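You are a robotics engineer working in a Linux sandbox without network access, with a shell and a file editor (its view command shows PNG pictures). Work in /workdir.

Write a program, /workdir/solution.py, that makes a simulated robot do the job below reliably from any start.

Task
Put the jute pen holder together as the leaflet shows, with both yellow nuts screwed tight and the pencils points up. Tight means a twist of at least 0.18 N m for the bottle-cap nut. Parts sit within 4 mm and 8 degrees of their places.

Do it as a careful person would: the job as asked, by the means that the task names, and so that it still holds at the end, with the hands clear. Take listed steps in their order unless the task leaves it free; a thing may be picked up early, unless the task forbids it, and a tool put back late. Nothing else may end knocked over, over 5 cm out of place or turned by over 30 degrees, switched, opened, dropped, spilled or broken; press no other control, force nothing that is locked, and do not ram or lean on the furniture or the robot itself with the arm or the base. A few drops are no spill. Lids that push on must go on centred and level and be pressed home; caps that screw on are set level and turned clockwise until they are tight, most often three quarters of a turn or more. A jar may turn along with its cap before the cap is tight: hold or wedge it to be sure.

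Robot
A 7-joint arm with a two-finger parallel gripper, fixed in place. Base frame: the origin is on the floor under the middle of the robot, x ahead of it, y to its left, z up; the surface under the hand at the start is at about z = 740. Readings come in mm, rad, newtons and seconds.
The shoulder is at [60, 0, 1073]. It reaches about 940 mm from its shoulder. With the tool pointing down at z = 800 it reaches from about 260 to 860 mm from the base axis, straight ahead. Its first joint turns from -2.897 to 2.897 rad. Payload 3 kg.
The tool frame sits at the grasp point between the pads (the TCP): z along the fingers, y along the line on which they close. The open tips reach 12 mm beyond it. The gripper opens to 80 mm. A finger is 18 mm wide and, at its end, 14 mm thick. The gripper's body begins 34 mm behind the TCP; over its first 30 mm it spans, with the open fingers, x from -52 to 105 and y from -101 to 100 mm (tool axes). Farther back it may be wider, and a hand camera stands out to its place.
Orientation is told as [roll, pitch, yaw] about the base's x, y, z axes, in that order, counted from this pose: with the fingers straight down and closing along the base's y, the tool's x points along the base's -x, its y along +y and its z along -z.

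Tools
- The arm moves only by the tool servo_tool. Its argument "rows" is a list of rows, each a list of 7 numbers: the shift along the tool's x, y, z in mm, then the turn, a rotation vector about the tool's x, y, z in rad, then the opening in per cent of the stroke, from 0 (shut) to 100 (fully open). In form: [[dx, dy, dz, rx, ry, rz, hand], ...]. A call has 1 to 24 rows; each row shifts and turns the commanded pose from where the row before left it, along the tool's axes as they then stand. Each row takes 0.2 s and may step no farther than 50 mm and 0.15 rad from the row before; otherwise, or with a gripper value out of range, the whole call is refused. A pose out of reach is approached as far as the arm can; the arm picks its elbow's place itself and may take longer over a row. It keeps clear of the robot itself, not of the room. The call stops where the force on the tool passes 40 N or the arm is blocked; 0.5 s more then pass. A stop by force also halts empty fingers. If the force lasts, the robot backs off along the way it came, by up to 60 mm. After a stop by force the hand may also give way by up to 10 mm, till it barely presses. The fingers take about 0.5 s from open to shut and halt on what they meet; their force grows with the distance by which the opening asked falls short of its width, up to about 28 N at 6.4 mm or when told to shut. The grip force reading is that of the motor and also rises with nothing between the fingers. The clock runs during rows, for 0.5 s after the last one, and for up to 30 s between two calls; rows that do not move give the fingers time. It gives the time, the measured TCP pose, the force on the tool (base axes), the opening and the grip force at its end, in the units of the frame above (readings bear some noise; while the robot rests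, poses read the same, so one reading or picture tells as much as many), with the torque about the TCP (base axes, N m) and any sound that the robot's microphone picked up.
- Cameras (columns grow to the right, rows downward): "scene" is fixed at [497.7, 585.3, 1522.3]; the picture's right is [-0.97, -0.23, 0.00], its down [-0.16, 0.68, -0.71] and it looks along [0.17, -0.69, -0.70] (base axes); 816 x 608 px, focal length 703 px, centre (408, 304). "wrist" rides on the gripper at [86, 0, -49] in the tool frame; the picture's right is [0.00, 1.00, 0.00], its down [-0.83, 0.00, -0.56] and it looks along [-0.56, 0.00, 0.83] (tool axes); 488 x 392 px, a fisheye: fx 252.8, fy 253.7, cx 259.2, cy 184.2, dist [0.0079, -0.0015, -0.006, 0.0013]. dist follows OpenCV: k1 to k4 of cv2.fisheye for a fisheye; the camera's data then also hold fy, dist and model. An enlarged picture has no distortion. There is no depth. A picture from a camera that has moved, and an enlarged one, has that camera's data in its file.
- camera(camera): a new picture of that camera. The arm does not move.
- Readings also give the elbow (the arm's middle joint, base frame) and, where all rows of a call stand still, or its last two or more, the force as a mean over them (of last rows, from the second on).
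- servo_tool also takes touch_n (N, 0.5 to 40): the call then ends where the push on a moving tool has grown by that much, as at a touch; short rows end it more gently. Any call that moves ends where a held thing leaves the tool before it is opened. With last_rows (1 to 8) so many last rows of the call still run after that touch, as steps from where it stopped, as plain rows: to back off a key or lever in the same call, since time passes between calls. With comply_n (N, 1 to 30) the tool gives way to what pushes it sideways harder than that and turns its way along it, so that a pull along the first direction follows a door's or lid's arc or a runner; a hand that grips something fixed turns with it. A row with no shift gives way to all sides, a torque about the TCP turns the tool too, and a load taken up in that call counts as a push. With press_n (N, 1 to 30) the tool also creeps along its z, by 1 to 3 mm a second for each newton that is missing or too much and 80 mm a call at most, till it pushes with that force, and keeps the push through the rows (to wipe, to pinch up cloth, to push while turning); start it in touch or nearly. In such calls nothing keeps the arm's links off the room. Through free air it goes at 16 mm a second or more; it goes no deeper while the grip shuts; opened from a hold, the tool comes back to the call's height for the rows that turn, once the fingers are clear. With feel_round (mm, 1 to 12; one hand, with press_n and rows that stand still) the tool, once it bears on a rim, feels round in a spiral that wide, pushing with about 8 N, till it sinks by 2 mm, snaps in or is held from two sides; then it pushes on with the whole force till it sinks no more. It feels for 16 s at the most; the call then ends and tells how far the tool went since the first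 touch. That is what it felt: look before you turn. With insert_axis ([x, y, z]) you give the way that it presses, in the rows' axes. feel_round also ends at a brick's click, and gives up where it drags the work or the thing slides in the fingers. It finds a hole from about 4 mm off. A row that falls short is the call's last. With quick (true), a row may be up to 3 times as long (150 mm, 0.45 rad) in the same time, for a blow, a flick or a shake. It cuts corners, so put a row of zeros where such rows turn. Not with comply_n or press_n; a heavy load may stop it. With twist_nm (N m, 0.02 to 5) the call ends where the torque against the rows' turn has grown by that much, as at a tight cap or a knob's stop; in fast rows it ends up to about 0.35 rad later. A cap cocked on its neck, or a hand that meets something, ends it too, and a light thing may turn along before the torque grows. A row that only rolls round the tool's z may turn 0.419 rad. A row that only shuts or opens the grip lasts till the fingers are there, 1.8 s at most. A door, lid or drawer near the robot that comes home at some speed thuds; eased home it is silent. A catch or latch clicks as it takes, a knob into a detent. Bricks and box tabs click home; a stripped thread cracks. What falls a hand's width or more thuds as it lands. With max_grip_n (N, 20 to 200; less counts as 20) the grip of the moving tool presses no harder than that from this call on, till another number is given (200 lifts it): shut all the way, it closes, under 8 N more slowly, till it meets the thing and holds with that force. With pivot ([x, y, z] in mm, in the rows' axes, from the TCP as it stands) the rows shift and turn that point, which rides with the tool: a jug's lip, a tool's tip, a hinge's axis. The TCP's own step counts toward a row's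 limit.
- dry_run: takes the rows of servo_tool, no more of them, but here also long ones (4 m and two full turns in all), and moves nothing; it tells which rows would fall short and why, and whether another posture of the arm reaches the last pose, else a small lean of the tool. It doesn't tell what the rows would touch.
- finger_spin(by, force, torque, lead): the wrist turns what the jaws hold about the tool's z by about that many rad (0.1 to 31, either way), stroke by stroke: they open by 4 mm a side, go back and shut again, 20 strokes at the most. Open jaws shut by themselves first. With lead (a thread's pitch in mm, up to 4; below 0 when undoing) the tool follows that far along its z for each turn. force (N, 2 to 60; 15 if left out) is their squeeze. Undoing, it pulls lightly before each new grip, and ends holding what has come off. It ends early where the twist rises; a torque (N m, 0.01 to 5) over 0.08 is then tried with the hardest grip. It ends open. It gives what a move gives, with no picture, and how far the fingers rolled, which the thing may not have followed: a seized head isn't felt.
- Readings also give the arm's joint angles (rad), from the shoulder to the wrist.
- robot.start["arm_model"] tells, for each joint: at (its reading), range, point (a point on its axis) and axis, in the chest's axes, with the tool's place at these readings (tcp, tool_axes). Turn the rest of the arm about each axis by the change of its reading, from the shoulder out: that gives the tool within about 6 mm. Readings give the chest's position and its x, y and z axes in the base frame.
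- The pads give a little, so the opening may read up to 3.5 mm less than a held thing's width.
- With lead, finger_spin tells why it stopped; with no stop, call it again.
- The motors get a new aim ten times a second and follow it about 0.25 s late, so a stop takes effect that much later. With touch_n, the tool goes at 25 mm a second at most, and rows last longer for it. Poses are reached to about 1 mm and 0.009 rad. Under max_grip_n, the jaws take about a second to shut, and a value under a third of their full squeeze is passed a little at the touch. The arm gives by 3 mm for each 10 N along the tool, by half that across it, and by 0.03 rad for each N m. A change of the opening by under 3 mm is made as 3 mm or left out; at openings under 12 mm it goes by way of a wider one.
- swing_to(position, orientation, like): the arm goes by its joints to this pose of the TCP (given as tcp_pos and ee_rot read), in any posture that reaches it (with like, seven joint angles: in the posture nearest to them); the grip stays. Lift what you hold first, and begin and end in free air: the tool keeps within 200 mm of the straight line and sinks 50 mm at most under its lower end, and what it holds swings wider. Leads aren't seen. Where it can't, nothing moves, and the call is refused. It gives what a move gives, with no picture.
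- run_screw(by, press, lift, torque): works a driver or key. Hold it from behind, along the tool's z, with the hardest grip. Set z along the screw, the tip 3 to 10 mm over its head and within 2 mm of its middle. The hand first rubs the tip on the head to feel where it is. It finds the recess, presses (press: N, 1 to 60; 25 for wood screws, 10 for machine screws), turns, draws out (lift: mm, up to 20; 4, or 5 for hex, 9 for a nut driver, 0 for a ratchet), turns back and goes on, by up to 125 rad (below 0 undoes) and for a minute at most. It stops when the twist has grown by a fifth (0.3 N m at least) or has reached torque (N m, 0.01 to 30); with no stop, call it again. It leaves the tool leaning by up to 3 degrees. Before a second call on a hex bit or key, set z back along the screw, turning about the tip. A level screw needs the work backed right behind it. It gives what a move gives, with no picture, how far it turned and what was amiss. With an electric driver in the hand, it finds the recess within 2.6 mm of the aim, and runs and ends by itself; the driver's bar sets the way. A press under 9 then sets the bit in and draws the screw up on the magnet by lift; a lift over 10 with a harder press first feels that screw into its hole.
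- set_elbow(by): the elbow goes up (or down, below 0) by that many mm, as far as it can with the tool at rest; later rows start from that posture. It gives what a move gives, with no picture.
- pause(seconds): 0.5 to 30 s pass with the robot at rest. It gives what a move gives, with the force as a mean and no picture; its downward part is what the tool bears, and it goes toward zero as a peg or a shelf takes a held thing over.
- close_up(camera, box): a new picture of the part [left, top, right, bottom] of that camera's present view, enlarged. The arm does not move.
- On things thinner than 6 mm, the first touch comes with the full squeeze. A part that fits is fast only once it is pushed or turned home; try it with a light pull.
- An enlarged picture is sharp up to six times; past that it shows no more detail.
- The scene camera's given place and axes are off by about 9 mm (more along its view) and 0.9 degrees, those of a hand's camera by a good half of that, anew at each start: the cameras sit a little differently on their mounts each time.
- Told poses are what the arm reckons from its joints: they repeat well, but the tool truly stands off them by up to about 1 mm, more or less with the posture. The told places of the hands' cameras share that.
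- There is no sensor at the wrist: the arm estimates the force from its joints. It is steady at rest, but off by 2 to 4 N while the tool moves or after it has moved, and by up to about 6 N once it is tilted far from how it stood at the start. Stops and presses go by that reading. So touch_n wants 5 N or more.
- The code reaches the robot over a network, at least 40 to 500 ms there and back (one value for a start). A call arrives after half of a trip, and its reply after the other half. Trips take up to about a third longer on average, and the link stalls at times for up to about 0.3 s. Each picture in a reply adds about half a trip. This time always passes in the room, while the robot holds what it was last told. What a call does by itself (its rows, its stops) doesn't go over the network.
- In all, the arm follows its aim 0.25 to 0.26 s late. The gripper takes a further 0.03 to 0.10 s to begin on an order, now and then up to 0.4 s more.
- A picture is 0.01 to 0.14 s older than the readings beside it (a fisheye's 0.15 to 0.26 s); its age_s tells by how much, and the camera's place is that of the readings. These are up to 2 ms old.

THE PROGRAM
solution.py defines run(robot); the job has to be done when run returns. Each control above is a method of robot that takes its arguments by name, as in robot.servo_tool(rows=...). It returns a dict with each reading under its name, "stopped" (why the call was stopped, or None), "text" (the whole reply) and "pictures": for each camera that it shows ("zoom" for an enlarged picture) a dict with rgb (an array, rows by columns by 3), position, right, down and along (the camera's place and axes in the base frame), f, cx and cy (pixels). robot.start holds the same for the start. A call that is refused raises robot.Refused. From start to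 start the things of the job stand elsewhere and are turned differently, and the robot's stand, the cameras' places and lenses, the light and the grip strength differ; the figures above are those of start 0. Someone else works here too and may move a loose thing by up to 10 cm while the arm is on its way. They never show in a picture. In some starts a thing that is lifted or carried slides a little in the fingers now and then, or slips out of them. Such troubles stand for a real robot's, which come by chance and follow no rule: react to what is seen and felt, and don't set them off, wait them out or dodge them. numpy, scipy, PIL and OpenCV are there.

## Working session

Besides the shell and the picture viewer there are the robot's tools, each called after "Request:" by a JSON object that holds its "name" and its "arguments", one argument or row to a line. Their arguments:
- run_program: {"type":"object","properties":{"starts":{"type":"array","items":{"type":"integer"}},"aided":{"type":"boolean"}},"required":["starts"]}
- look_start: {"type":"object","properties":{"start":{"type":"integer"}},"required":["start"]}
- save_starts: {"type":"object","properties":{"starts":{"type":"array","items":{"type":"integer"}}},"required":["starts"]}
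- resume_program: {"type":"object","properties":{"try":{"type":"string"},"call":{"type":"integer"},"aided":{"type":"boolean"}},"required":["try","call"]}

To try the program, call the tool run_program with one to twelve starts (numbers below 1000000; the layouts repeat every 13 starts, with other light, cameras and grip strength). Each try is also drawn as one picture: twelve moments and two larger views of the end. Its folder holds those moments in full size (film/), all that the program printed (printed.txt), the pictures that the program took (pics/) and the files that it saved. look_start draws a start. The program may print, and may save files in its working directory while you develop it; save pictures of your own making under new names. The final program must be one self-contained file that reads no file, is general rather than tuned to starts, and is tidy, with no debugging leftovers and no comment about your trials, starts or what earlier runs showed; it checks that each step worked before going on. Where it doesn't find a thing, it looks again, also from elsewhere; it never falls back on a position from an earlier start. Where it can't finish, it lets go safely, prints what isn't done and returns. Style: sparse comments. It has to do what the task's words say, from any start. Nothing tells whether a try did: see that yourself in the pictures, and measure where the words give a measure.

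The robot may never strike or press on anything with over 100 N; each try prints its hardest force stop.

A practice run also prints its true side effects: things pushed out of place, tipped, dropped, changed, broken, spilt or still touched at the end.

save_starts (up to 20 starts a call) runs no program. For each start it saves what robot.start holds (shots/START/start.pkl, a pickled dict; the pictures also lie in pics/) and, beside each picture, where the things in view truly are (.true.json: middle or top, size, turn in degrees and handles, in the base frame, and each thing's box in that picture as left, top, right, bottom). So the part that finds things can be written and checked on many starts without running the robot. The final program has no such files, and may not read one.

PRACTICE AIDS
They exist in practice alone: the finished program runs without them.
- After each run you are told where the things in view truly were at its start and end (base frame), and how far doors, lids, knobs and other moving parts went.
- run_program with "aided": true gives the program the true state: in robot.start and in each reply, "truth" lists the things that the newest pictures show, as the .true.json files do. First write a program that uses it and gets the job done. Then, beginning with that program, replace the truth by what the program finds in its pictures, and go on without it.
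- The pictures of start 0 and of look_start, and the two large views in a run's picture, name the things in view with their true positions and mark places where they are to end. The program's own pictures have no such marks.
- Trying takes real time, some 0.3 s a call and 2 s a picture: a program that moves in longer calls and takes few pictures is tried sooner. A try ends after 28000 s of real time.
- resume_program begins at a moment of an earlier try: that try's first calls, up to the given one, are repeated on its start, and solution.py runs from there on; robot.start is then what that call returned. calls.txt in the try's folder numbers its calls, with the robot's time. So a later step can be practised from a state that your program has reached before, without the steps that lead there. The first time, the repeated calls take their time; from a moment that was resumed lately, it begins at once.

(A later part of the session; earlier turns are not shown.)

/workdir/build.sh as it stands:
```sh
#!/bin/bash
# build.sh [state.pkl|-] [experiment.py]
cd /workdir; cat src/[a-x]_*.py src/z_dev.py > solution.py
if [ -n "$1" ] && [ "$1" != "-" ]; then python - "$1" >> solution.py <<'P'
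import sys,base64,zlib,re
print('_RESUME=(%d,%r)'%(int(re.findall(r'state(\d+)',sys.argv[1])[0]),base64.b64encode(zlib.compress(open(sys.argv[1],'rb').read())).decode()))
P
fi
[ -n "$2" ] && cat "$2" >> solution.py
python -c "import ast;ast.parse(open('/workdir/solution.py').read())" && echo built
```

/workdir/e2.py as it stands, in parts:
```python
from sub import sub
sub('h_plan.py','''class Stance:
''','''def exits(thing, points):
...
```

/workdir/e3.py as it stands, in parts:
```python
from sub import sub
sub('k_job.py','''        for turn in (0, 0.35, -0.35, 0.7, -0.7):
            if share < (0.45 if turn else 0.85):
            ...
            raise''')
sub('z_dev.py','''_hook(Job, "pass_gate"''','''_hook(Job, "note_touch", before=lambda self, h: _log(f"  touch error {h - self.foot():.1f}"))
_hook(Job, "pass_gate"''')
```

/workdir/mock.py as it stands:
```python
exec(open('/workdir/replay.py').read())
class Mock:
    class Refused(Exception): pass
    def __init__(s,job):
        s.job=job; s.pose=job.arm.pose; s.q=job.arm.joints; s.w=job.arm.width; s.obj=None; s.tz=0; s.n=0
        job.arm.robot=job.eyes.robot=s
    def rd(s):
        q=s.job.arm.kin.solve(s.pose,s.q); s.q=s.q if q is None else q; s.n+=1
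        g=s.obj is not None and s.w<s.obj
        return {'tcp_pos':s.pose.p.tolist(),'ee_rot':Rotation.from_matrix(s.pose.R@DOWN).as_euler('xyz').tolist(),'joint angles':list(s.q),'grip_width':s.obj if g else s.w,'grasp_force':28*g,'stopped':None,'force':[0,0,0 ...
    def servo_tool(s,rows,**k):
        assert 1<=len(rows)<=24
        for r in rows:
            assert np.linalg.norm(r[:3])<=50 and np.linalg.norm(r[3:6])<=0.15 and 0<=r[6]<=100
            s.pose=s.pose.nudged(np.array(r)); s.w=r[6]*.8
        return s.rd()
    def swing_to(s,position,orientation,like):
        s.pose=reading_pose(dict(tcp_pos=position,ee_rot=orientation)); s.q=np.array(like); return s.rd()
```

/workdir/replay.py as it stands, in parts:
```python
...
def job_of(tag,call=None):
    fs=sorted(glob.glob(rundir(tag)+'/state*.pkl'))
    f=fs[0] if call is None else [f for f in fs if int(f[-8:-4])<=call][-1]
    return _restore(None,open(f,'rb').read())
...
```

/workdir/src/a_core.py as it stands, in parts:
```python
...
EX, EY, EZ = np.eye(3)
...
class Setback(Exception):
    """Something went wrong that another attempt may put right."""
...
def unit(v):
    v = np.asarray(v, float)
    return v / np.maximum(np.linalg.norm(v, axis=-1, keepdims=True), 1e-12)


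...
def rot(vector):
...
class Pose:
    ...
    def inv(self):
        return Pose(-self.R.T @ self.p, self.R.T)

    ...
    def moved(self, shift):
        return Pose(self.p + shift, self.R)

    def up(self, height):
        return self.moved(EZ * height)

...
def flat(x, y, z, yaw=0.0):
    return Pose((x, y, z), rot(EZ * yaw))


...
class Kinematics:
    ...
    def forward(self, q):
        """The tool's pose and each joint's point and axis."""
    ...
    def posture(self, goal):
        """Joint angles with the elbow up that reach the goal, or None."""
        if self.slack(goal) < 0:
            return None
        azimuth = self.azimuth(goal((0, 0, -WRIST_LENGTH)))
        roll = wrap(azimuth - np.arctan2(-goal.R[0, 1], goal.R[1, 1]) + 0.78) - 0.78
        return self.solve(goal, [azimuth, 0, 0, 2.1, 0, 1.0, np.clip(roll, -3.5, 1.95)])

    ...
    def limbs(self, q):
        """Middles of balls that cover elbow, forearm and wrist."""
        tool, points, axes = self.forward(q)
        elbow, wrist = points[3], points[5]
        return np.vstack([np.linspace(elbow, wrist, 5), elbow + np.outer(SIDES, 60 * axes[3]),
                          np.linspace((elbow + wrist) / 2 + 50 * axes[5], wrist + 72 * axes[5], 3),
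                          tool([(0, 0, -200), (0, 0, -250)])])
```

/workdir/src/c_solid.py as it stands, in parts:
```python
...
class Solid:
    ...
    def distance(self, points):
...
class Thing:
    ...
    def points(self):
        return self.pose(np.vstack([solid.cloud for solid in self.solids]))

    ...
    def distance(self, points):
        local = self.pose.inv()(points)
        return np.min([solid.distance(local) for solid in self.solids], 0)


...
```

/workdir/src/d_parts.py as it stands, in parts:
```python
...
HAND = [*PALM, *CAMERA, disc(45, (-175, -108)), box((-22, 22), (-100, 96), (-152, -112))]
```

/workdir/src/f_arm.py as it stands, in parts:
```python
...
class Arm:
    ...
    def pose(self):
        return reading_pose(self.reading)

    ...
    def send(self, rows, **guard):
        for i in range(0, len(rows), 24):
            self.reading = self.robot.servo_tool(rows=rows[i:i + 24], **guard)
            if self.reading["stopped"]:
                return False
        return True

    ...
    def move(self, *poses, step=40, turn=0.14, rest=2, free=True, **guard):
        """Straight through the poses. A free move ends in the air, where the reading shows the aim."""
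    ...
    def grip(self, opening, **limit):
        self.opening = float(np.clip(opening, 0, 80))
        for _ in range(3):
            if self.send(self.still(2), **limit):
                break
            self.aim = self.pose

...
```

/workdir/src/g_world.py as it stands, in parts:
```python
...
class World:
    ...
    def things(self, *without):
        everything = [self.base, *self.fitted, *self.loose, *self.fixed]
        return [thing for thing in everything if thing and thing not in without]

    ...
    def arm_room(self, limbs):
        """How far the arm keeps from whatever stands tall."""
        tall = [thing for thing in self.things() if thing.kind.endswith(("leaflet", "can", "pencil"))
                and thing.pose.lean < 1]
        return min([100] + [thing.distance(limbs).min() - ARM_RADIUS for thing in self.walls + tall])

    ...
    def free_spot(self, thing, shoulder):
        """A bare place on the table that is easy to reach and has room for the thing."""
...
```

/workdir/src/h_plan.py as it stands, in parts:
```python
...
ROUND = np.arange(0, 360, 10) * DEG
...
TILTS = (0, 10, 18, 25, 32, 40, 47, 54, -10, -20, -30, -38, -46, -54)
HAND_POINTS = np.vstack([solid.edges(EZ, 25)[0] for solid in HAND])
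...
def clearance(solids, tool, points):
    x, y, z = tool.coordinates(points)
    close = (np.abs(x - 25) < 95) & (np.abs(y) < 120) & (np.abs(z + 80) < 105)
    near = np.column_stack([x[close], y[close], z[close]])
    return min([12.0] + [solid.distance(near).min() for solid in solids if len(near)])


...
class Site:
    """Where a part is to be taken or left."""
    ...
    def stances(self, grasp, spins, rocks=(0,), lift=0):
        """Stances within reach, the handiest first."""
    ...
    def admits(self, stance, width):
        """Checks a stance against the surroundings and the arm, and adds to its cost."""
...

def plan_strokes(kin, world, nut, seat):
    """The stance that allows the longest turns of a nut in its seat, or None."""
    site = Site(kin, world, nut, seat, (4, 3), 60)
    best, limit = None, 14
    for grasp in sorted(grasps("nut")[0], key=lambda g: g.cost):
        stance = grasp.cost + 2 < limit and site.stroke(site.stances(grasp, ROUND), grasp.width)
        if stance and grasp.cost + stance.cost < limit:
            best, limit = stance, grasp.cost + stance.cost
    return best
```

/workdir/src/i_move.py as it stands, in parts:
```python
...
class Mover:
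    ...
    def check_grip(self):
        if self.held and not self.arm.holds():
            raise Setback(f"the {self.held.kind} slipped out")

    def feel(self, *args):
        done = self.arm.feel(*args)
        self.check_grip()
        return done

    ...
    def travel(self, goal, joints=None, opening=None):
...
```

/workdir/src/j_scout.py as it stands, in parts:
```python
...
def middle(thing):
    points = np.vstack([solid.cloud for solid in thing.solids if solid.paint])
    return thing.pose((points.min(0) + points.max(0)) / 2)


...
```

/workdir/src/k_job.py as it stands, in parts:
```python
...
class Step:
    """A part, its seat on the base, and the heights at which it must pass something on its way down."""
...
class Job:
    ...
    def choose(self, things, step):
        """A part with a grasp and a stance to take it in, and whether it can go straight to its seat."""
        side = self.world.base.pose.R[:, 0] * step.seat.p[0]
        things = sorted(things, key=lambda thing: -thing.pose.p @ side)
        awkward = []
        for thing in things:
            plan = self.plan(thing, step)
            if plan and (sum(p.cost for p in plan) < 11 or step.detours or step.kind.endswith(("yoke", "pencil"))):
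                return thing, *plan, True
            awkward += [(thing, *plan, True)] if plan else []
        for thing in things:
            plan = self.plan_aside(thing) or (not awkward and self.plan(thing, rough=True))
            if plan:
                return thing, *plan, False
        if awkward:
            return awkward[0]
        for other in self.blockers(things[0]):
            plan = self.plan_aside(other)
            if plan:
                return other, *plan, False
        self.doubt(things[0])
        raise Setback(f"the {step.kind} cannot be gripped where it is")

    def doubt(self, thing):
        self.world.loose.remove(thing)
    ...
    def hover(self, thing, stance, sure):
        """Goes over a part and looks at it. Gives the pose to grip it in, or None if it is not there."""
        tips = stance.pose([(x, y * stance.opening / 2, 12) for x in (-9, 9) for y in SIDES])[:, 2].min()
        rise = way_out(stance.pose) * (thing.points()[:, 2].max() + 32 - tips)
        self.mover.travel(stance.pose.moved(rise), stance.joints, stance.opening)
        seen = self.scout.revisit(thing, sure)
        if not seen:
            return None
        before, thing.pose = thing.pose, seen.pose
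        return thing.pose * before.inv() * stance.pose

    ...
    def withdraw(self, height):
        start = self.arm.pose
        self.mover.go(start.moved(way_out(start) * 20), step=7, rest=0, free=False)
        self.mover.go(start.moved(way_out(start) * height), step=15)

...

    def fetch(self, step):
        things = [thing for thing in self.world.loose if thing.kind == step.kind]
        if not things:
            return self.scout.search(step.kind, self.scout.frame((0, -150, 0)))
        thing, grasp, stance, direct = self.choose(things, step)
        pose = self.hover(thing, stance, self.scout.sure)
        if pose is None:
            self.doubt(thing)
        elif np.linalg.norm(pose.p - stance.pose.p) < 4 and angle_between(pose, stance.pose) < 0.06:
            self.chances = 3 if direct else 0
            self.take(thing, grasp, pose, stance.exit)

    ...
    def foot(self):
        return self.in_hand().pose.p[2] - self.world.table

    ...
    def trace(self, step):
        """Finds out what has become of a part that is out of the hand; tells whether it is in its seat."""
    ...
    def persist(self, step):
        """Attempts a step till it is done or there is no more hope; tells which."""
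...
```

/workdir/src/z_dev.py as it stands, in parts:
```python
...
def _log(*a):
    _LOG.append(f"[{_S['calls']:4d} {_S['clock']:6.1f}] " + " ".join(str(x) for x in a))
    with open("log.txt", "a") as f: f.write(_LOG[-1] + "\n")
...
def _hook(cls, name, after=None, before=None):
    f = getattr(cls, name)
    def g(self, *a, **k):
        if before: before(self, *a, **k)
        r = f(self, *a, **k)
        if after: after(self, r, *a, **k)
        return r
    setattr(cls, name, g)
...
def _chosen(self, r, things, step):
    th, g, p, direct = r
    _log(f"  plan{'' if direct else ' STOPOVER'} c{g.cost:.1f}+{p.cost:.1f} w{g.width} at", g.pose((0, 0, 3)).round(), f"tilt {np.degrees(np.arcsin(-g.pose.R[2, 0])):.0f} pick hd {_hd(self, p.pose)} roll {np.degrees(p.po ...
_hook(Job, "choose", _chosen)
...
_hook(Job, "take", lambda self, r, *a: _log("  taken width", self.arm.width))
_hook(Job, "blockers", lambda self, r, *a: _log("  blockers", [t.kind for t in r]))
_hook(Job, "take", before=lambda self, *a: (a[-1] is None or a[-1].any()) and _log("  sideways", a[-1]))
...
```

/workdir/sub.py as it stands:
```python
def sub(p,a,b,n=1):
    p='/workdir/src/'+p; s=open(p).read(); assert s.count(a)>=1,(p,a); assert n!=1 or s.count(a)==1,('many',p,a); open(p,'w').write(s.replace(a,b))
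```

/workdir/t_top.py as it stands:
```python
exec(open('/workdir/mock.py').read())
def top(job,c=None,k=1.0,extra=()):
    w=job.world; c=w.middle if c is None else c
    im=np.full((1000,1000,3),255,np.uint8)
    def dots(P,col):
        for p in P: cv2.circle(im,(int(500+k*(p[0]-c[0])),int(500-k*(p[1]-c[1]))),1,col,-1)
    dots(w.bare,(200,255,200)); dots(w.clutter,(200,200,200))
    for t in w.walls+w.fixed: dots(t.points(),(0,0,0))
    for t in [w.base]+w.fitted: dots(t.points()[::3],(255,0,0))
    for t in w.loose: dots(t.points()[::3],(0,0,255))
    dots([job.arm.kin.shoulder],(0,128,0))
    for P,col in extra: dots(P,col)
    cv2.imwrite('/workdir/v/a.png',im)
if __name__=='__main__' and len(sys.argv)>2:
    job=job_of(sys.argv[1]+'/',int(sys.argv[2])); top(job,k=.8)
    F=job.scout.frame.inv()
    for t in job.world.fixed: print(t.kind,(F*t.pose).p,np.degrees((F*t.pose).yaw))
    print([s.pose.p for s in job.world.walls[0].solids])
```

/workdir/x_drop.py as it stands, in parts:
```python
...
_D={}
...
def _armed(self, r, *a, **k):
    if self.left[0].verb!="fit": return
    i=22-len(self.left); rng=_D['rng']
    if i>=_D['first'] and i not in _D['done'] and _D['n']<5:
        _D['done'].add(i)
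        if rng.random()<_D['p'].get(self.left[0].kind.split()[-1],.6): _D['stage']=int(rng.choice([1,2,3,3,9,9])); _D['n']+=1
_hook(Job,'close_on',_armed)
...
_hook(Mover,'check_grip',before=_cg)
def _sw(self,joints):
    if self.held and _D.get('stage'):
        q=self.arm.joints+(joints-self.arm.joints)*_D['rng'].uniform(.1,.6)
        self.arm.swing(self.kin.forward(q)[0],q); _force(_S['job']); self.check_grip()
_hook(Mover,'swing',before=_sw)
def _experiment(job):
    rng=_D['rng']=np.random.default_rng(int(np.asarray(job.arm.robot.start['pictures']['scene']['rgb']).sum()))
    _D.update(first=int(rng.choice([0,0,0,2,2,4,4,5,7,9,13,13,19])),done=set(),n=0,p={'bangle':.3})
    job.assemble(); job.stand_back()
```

View /workdir/v/a.png

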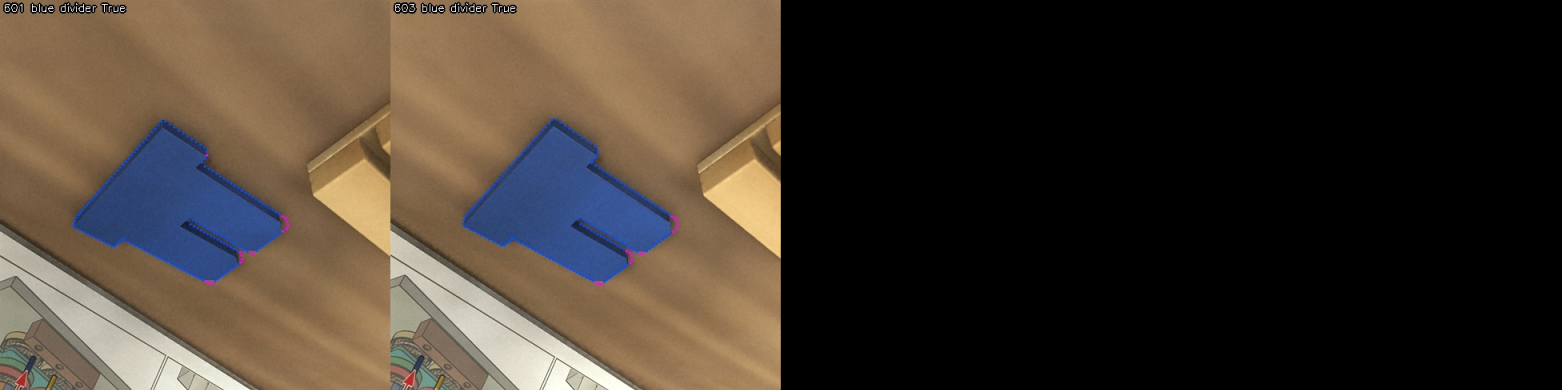

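```bash
cd /workdir && python - <<'E'
from sub import sub
sub('h_plan.py','''def plan_strokes(''','''def plan_drag(kin, world, thing):
    """A stance of the shut fingers on top of a part, with the shift that draws it into the open, or None."""
    own = thing.points()
    top = own[np.argmax(own[:, 2] - np.linalg.norm((own - own.mean(0))[:, :2], axis=1))]
    site = Site(kin, world, thing, Pose(top), (0,), 50)
    beside = site.hard[thing.distance(site.hard) < 70]
    toward, shifts = unit(world.free_spot(thing, kin.shoulder) - top), []
    for angle in ROUND:
        way = np.outer(range(0, 64, 4), rot(EZ * angle) @ EX)
        rooms = np.array([thing.distance(beside - shift).min(initial=2) for shift in way])
        shifts.append(way[np.minimum.accumulate(rooms) > rooms[0] - 1][-1])
    site.exits = sorted((shift for shift in shifts if np.linalg.norm(shift) > 15),
                        key=lambda shift: -shift @ toward - np.linalg.norm(shift))
    best = None
    for grasp in sorted((Grasp((0, 0, over(0, tilt)), 0, tilt) for tilt in TILTS), key=lambda g: g.cost):
        best = site.best(site.stances(grasp, ROUND), 0, best.cost - 1 if best else 40) or best
    return best if best and best.exit is not None else None


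def plan_strokes(''')
sub('k_job.py','''        self.doubt(things[0])
        raise Setback(f"the {step.kind} cannot be gripped where it is")

    def doubt(''','''        return None

    def doubt(''')
sub('k_job.py','''    def fetch(self, step):
''','''    def dislodge(self, thing):
        """Draws a part that cannot be gripped into the open, provided that it has just been measured."""
        arm = self.arm
        stance = thing is self.scout.confirmed and plan_drag(arm.kin, self.world, thing)
        if not stance:
            self.doubt(thing)
            raise Setback(f"the {thing.kind} cannot be gripped where it is")
        self.mover.travel(stance.pose.up(50), stance.joints)
        self.doubt(thing)
        arm.grip(0)
        arm.feel(stance.pose.up(-5), 2.5, 6)
        arm.move(arm.pose.up(-2), arm.pose.up(-2).moved(stance.exit), step=4, touch_n=16)
        self.withdraw(50)

    def fetch(self, step):
''')
sub('k_job.py','''        thing, grasp, stance, direct = self.choose(things, step)
''','''        choice = self.choose(things, step)
        if not choice:
            return self.dislodge(things[-1])
        thing, grasp, stance, direct = choice
''')
sub('k_job.py','''and whether it can go straight to its seat."""''','''and whether it can go straight to its seat; or None."""''')
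sub('z_dev.py','''    th, g, p, direct = r
''','''    if not r: return
    th, g, p, direct = r
''')
sub('z_dev.py','''_hook(Job, "blockers"''','''_hook(Job, "dislodge", lambda self, r, th: _log("  DRAGGED", th.kind))
_hook(Job, "blockers"''')
E
cat > t_drag.py <<'E'
exec(open('/workdir/mock.py').read())
for tag,call in (('039_start97/',603),('039_start93/',1404)):
    job=job_of(tag,call); th=[t for t in job.world.loose if t.kind=='blue divider'][0]; t=time.time()
    s=plan_drag(job.arm.kin,job.world,th)
    print(middle(th), s and (s.pose.p,s.pose.R[:,2],s.cost,s.exit,s.room),time.time()-t)
E
OMP_NUM_THREADS=1 python t_drag.py; ls runs/039_start97/state06* runs/039_start93/state14*; sed -n 1,60p src/c_solid.py | grep -n "cloud" 
```

```text
runs/039_start93/state1404.pkl
runs/039_start93/state1434.pkl
runs/039_start93/state1472.pkl
runs/039_start97/state0603.pkl
runs/039_start97/state0611.pkl
runs/039_start97/state0621.pkl
runs/039_start97/state0631.pkl
runs/039_start97/state0641.pkl
runs/039_start97/state0653.pkl
runs/039_start97/state0665.pkl
runs/039_start97/state0675.pkl
runs/039_start97/state0685.pklTraceback (most recent call last):
  File "/workdir/t_drag.py", line 3, in <module>
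    job=job_of(tag,call); th=[t for t in job.world.loose if t.kind=='blue divider'][0]; t=time.time()
                             ~~~~~~~~~~~~~~~~~~~~~~~~~~~~~~~~~~~~~~~~~~~~~~~~~~~~~~^^^
IndexError: list index out of range
```

```bash
cd /workdir && sed -i "s/th=\[t for t in job.world.loose if t.kind=='blue divider'\]\[0\]/th=job.astray/" t_drag.py && OMP_NUM_THREADS=1 python t_drag.py
```

```text
[696.775 621.715 742.135] None 0.37708425521850586
[748.807 401.793 750.547] (array([749.734, 406.046, 768.904]), array([ 0.133,  0.112, -0.985]), np.float64(2.4449010292310316), array([ -0., -60.,   0.]), np.float64(2.281615242649892)) 3.9781787395477295
```

```bash
cd /workdir && cat > t_drag2.py <<'E'
import sys; sys.argv=sys.argv[:1]
exec(open('/workdir/t_top.py').read())
job=job_of('039_start97/',603); th=job.astray; kin,world=job.arm.kin,job.world
own=th.points(); tp=own[np.argmax(own[:, 2] - np.linalg.norm((own - own.mean(0))[:, :2], axis=1))]
site=Site(kin,world,th,Pose(tp),(0,),50)
for t in TILTS:
    st=site.stances(Grasp((0,0,over(0,t)),0,t),ROUND)
    if st:
        b=[clearance(HAND,s.pose,site.hard) for s in st]; k=int(np.argmax(b)); q=kin.posture(st[k].pose)
        print(t,len(st),round(max(b),1),q is not None and round(world.arm_room(kin.limbs(q))), sum(site.admits(s,0) for s in st)); last=st[k]
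top(job,c=tp,k=1.5,extra=[(own,(255,0,255)),(last.pose(HAND_POINTS),(0,160,255))])
print(job.scout.frame.inv()(tp), world.fixed[1].pose.inv()(tp))
E
OMP_NUM_THREADS=1 python t_drag2.py
```

```text
40 4 12.0 -64 0
47 6 11.1 -60 0
54 6 5.7 -58 0
-38 2 12.0 -61 0
-46 6 11.8 -61 0
-54 6 5.7 -58 0
[-155.688   66.459    4.023] [-42.827 -51.629   4.033]
```

```bash
cd /workdir && cat x_one.py; cat > x_two.py <<'E'
_LIM=[8,99999]
def _experiment(job):
    print(job.persist(job.left[0]))
E
./build.sh runs/039_start93/state1404.pkl x_two.py
```

```text
_LIM=[6,2600]
def _experiment(job):
    print(job.persist(job.left[0])); job.stand_back()
built
```

Request:
{"name": "resume_program", "arguments": {
  "try": "039_start93",
  "call": 1404,
  "aided": true
}}

```text
start 93: the program ran to its end; ended at 3003 s after 75 calls; force stops 0; side effects: none; picture: runs/041_start93/film.png
truly, at the start (base frame, mm): marble pen holder base middle [613.0, 289.0, 773.0], turned -101.0 degrees; tall twine-wound can middle [614.0, 502.0, 798.0], turned -72.0 degrees; short twine-wound can middle [371.0, 407.0, 775.0], turned 125.0 degrees; white cotton reel middle [592.0, 582.0, 757.0], turned -76.0 degrees; white cotton reel middle [758.0, 528.0, 757.0], turned 46.0 degrees; plywood yoke middle [729.0, 244.0, 758.0], turned -95.0 degrees; red bangle middle [524.0, -23.0, 746.0], turned -152.0 degrees; green bangle middle [406.0, -7.0, 746.0], turned -159.0 degrees; green bangle middle [404.0, 96.0, 746.0], turned 97.0 degrees; red bangle middle [535.0, 75.0, 746.0], turned 17.0 degrees; orange divider middle [711.0, 451.0, 772.0], turned -95.0 degrees; blue divider middle [755.0, 447.0, 772.0], turned -95.0 degrees; red colouring pencil middle [685.0, 27.0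, 758.0], turned 175.0 degrees; yellow colouring pencil middle [720.0, 24.0, 758.0], turned -5.0 degrees; blue colouring pencil middle [648.0, 31.0, 758.0], turned -5.0 degrees; bottle-cap nut middle [479.0, 209.0, 747.0], turned -11.0 degrees
truly, at the end (base frame, mm): marble pen holder base middle [612.0, 290.0, 773.0], turned -102.0 degrees; tall twine-wound can middle [634.0, 319.0, 816.0], turned -85.0 degrees; short twine-wound can middle [621.0, 255.0, 793.0], turned 103.0 degrees; white cotton reel middle [650.0, 390.0, 775.0], turned 72.0 degrees; plywood yoke middle [628.0, 286.0, 794.0], turned -102.0 degrees; red bangle middle [633.0, 318.0, 803.0], turned -112.0 degrees; green bangle middle [622.0, 254.0, 803.0], turned 119.0 degrees; green bangle middle [633.0, 318.0, 815.0], turned 106.0 degrees; red bangle middle [621.0, 254.0, 815.0], turned -60.0 degrees; orange divider middle [621.0, 255.0, 816.0], turned 78.0 degrees; blue divider middle [621.0, 255.0, 816.0], turned 169.0 degrees; bottle-cap nut middle [606.0, 184.0, 804.0], turned -76.0 degrees; bottle-cap nut middle [649.0, 390.0, 804.0], turned 63.0 degrees; pen holder leaflet middle [913.0, 291.0, 873.0], turned -89.0 degrees
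True
calls 1479 clock 3002.8 left 7 setbacks 0
```

```bash
cd /workdir && python an.py 041_start93 | cut -c1-420; grep -n -B8 DRAGGED runs/041_start93/log.txt | cut -c1-170
```

```text
##### 041_start93

1404 blue divider   <SEARCH blue divider [748.81 401.79 750.55]> 69 <CONFIRM True blue divider [709.  337.3 750.6] tilt 110 TRUTH [([709.0, 338.0, 751.0], 121.0, 110)]> False
1419 blue divider   <planning rough=True True 0.7s> STOPOVER c6.5+4.4 t-78 rm2.2 sl 12: 71 87(e1.8) |put c12.1 rm12.0 l0: 93 STOP1 low2.6
1444 blue divider   c6.1+2.4 t56 rm12.0 sl 178: 88 STOP2 |put c2.2 rm5.2 l0: 84 b99 80 o84(e1.6) 78 > 82 o85 79 > low47.8 93 True
```

```bash
cd /workdir && cat > x_drag.py <<'E'
_LIM=[8,99999]
def _experiment(job):
    for kind in _KINDS:
        th=[t for t in job.world.loose if t.kind==kind][0]; job.scout.confirmed=th; c=middle(th)
        s=plan_drag(job.arm.kin,job.world,th)
        try: job.dislodge(th)
        except Setback as e: print(kind,e)
        job.trace(Step(kind,flat(0,0,0))); t=job.world.loose[-1]
        print(kind,s and s.exit,middle(t)-c,round(np.degrees(t.pose.lean)))
E
cp x_drag.py x_tmp.py; echo "_KINDS=['blue divider']*3" >> x_tmp.py; ./build.sh runs/041_start93/state1419.pkl x_tmp.py
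```

```text
built
```

Request:
{"name": "resume_program", "arguments": {
  "try": "041_start93",
  "call": 1419,
  "aided": true
}}

```text
start 93: the program ran to its end; ended at 3047 s after 71 calls; force stops 0; side effects: none; picture: runs/042_start93/film.png
truly, at the start (base frame, mm): marble pen holder base middle [613.0, 289.0, 773.0], turned -101.0 degrees; tall twine-wound can middle [614.0, 502.0, 798.0], turned -72.0 degrees; short twine-wound can middle [371.0, 407.0, 775.0], turned 125.0 degrees; white cotton reel middle [592.0, 582.0, 757.0], turned -76.0 degrees; white cotton reel middle [758.0, 528.0, 757.0], turned 46.0 degrees; plywood yoke middle [729.0, 244.0, 758.0], turned -95.0 degrees; red bangle middle [524.0, -23.0, 746.0], turned -152.0 degrees; green bangle middle [406.0, -7.0, 746.0], turned -159.0 degrees; green bangle middle [404.0, 96.0, 746.0], turned 97.0 degrees; red bangle middle [535.0, 75.0, 746.0], turned 17.0 degrees; orange divider middle [711.0, 451.0, 772.0], turned -95.0 degrees; blue divider middle [755.0, 447.0, 772.0], turned -95.0 degrees; red colouring pencil middle [685.0, 27.0, 758.0], turned 175.0 degrees; yellow colouring pencil middle [720.0, 24.0, 758.0], turned -5.0 degrees; blue colouring pencil middle [648.0, 31.0, 758.0], turned -5.0 degrees; bottle-cap nut middle [479.0, 209.0, 747.0], turned -11.0 degrees
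truly, at the end (base frame, mm): marble pen holder base middle [612.0, 290.0, 773.0], turned -102.0 degrees; tall twine-wound can middle [634.0, 319.0, 816.0], turned -85.0 degrees; short twine-wound can middle [621.0, 255.0, 793.0], turned 103.0 degrees; plywood yoke middle [628.0, 286.0, 794.0], turned -102.0 degrees; red bangle middle [633.0, 318.0, 803.0], turned -112.0 degrees; green bangle middle [633.0, 318.0, 815.0], turned 106.0 degrees; red bangle middle [621.0, 254.0, 815.0], turned -60.0 degrees; orange divider middle [620.0, 253.0, 816.0], turned 78.0 degrees; blue divider middle [715.0, 343.0, 742.0], turned 119.0 degrees; red colouring pencil middle [685.0, 27.0, 758.0], turned 175.0 degrees; yellow colouring pencil middle [720.0, 24.0, 758.0], turned -5.0 degrees; blue colouring pencil middle [648.0, 31.0, 758.0], turned -5.0 degrees; bottle-cap nut middle [606.0, 184.0, 804.0], turned -76.0 degrees; bottle-cap nut middle [649.0, 390.0, 804.0], turned 63.0 degrees; pen holder leaflet middle [913.0, 291.0, 873.0], turned -89.0 degrees
blue divider [ 8.34 47.27  0.  ] [ 2.28  1.54 -9.44] 90
blue divider [10.42 59.09  0.  ] [10.65 44.09  0.27] 90
blue divider [ -7.64 -43.33   0.  ] [ -6.42 -41.41  -1.58] 88
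calls 1490 clock 3047.0 left 7 setbacks 0
```

```bash
cd /workdir && python - <<'E'
s=open('x_drop.py').read()
a=s.index('def _sw(self'); b=s.index("_hook(Mover,'swing'")
s=s[:a]+'''def _sw(self,joints):
    if self.held and _D.get('stage') and (_D.get('last') or _D['rng'].random()<.6):
        arm=self.arm; q=arm.joints+(joints-arm.joints)*_D['rng'].uniform(.3,.95)
        rows=arm.rows([self.kin.forward(x)[0] for x in np.linspace(arm.joints,q,3)[1:]],35,.145)
        for r in rows[-2:]: r[6]=min(80,arm.width+8)/.8
        _D['stage']=None; _log("FORCED fling", self.held.kind, "from", round(_S['job'].foot()))
        arm.send(rows); arm.aim=arm.pose; arm.grip(arm.opening); self.check_grip()
def _tr(self,goal,*a,**k): _D['last']=goal is _D.get('goal')
_hook(Mover,'travel',before=_tr)
_hook(Mover,'carry',before=lambda self,goal,j: _D.update(goal=goal))
'''+s[b:]
s=s.replace("rng.choice([1,2,3,3,9,9])","rng.choice([2,3,9,9,9,9])").replace("[0,0,0,2,2,4,4,5,7,9,13,13,19]","[0,0,0,0,2,2,2,4,4,5,5,9,13]")
open('x_drop2.py','w').write(s)
E
./build.sh - x_drop2.py; awk 'length>120' src/[a-x]_*.py
```

```text
built
```

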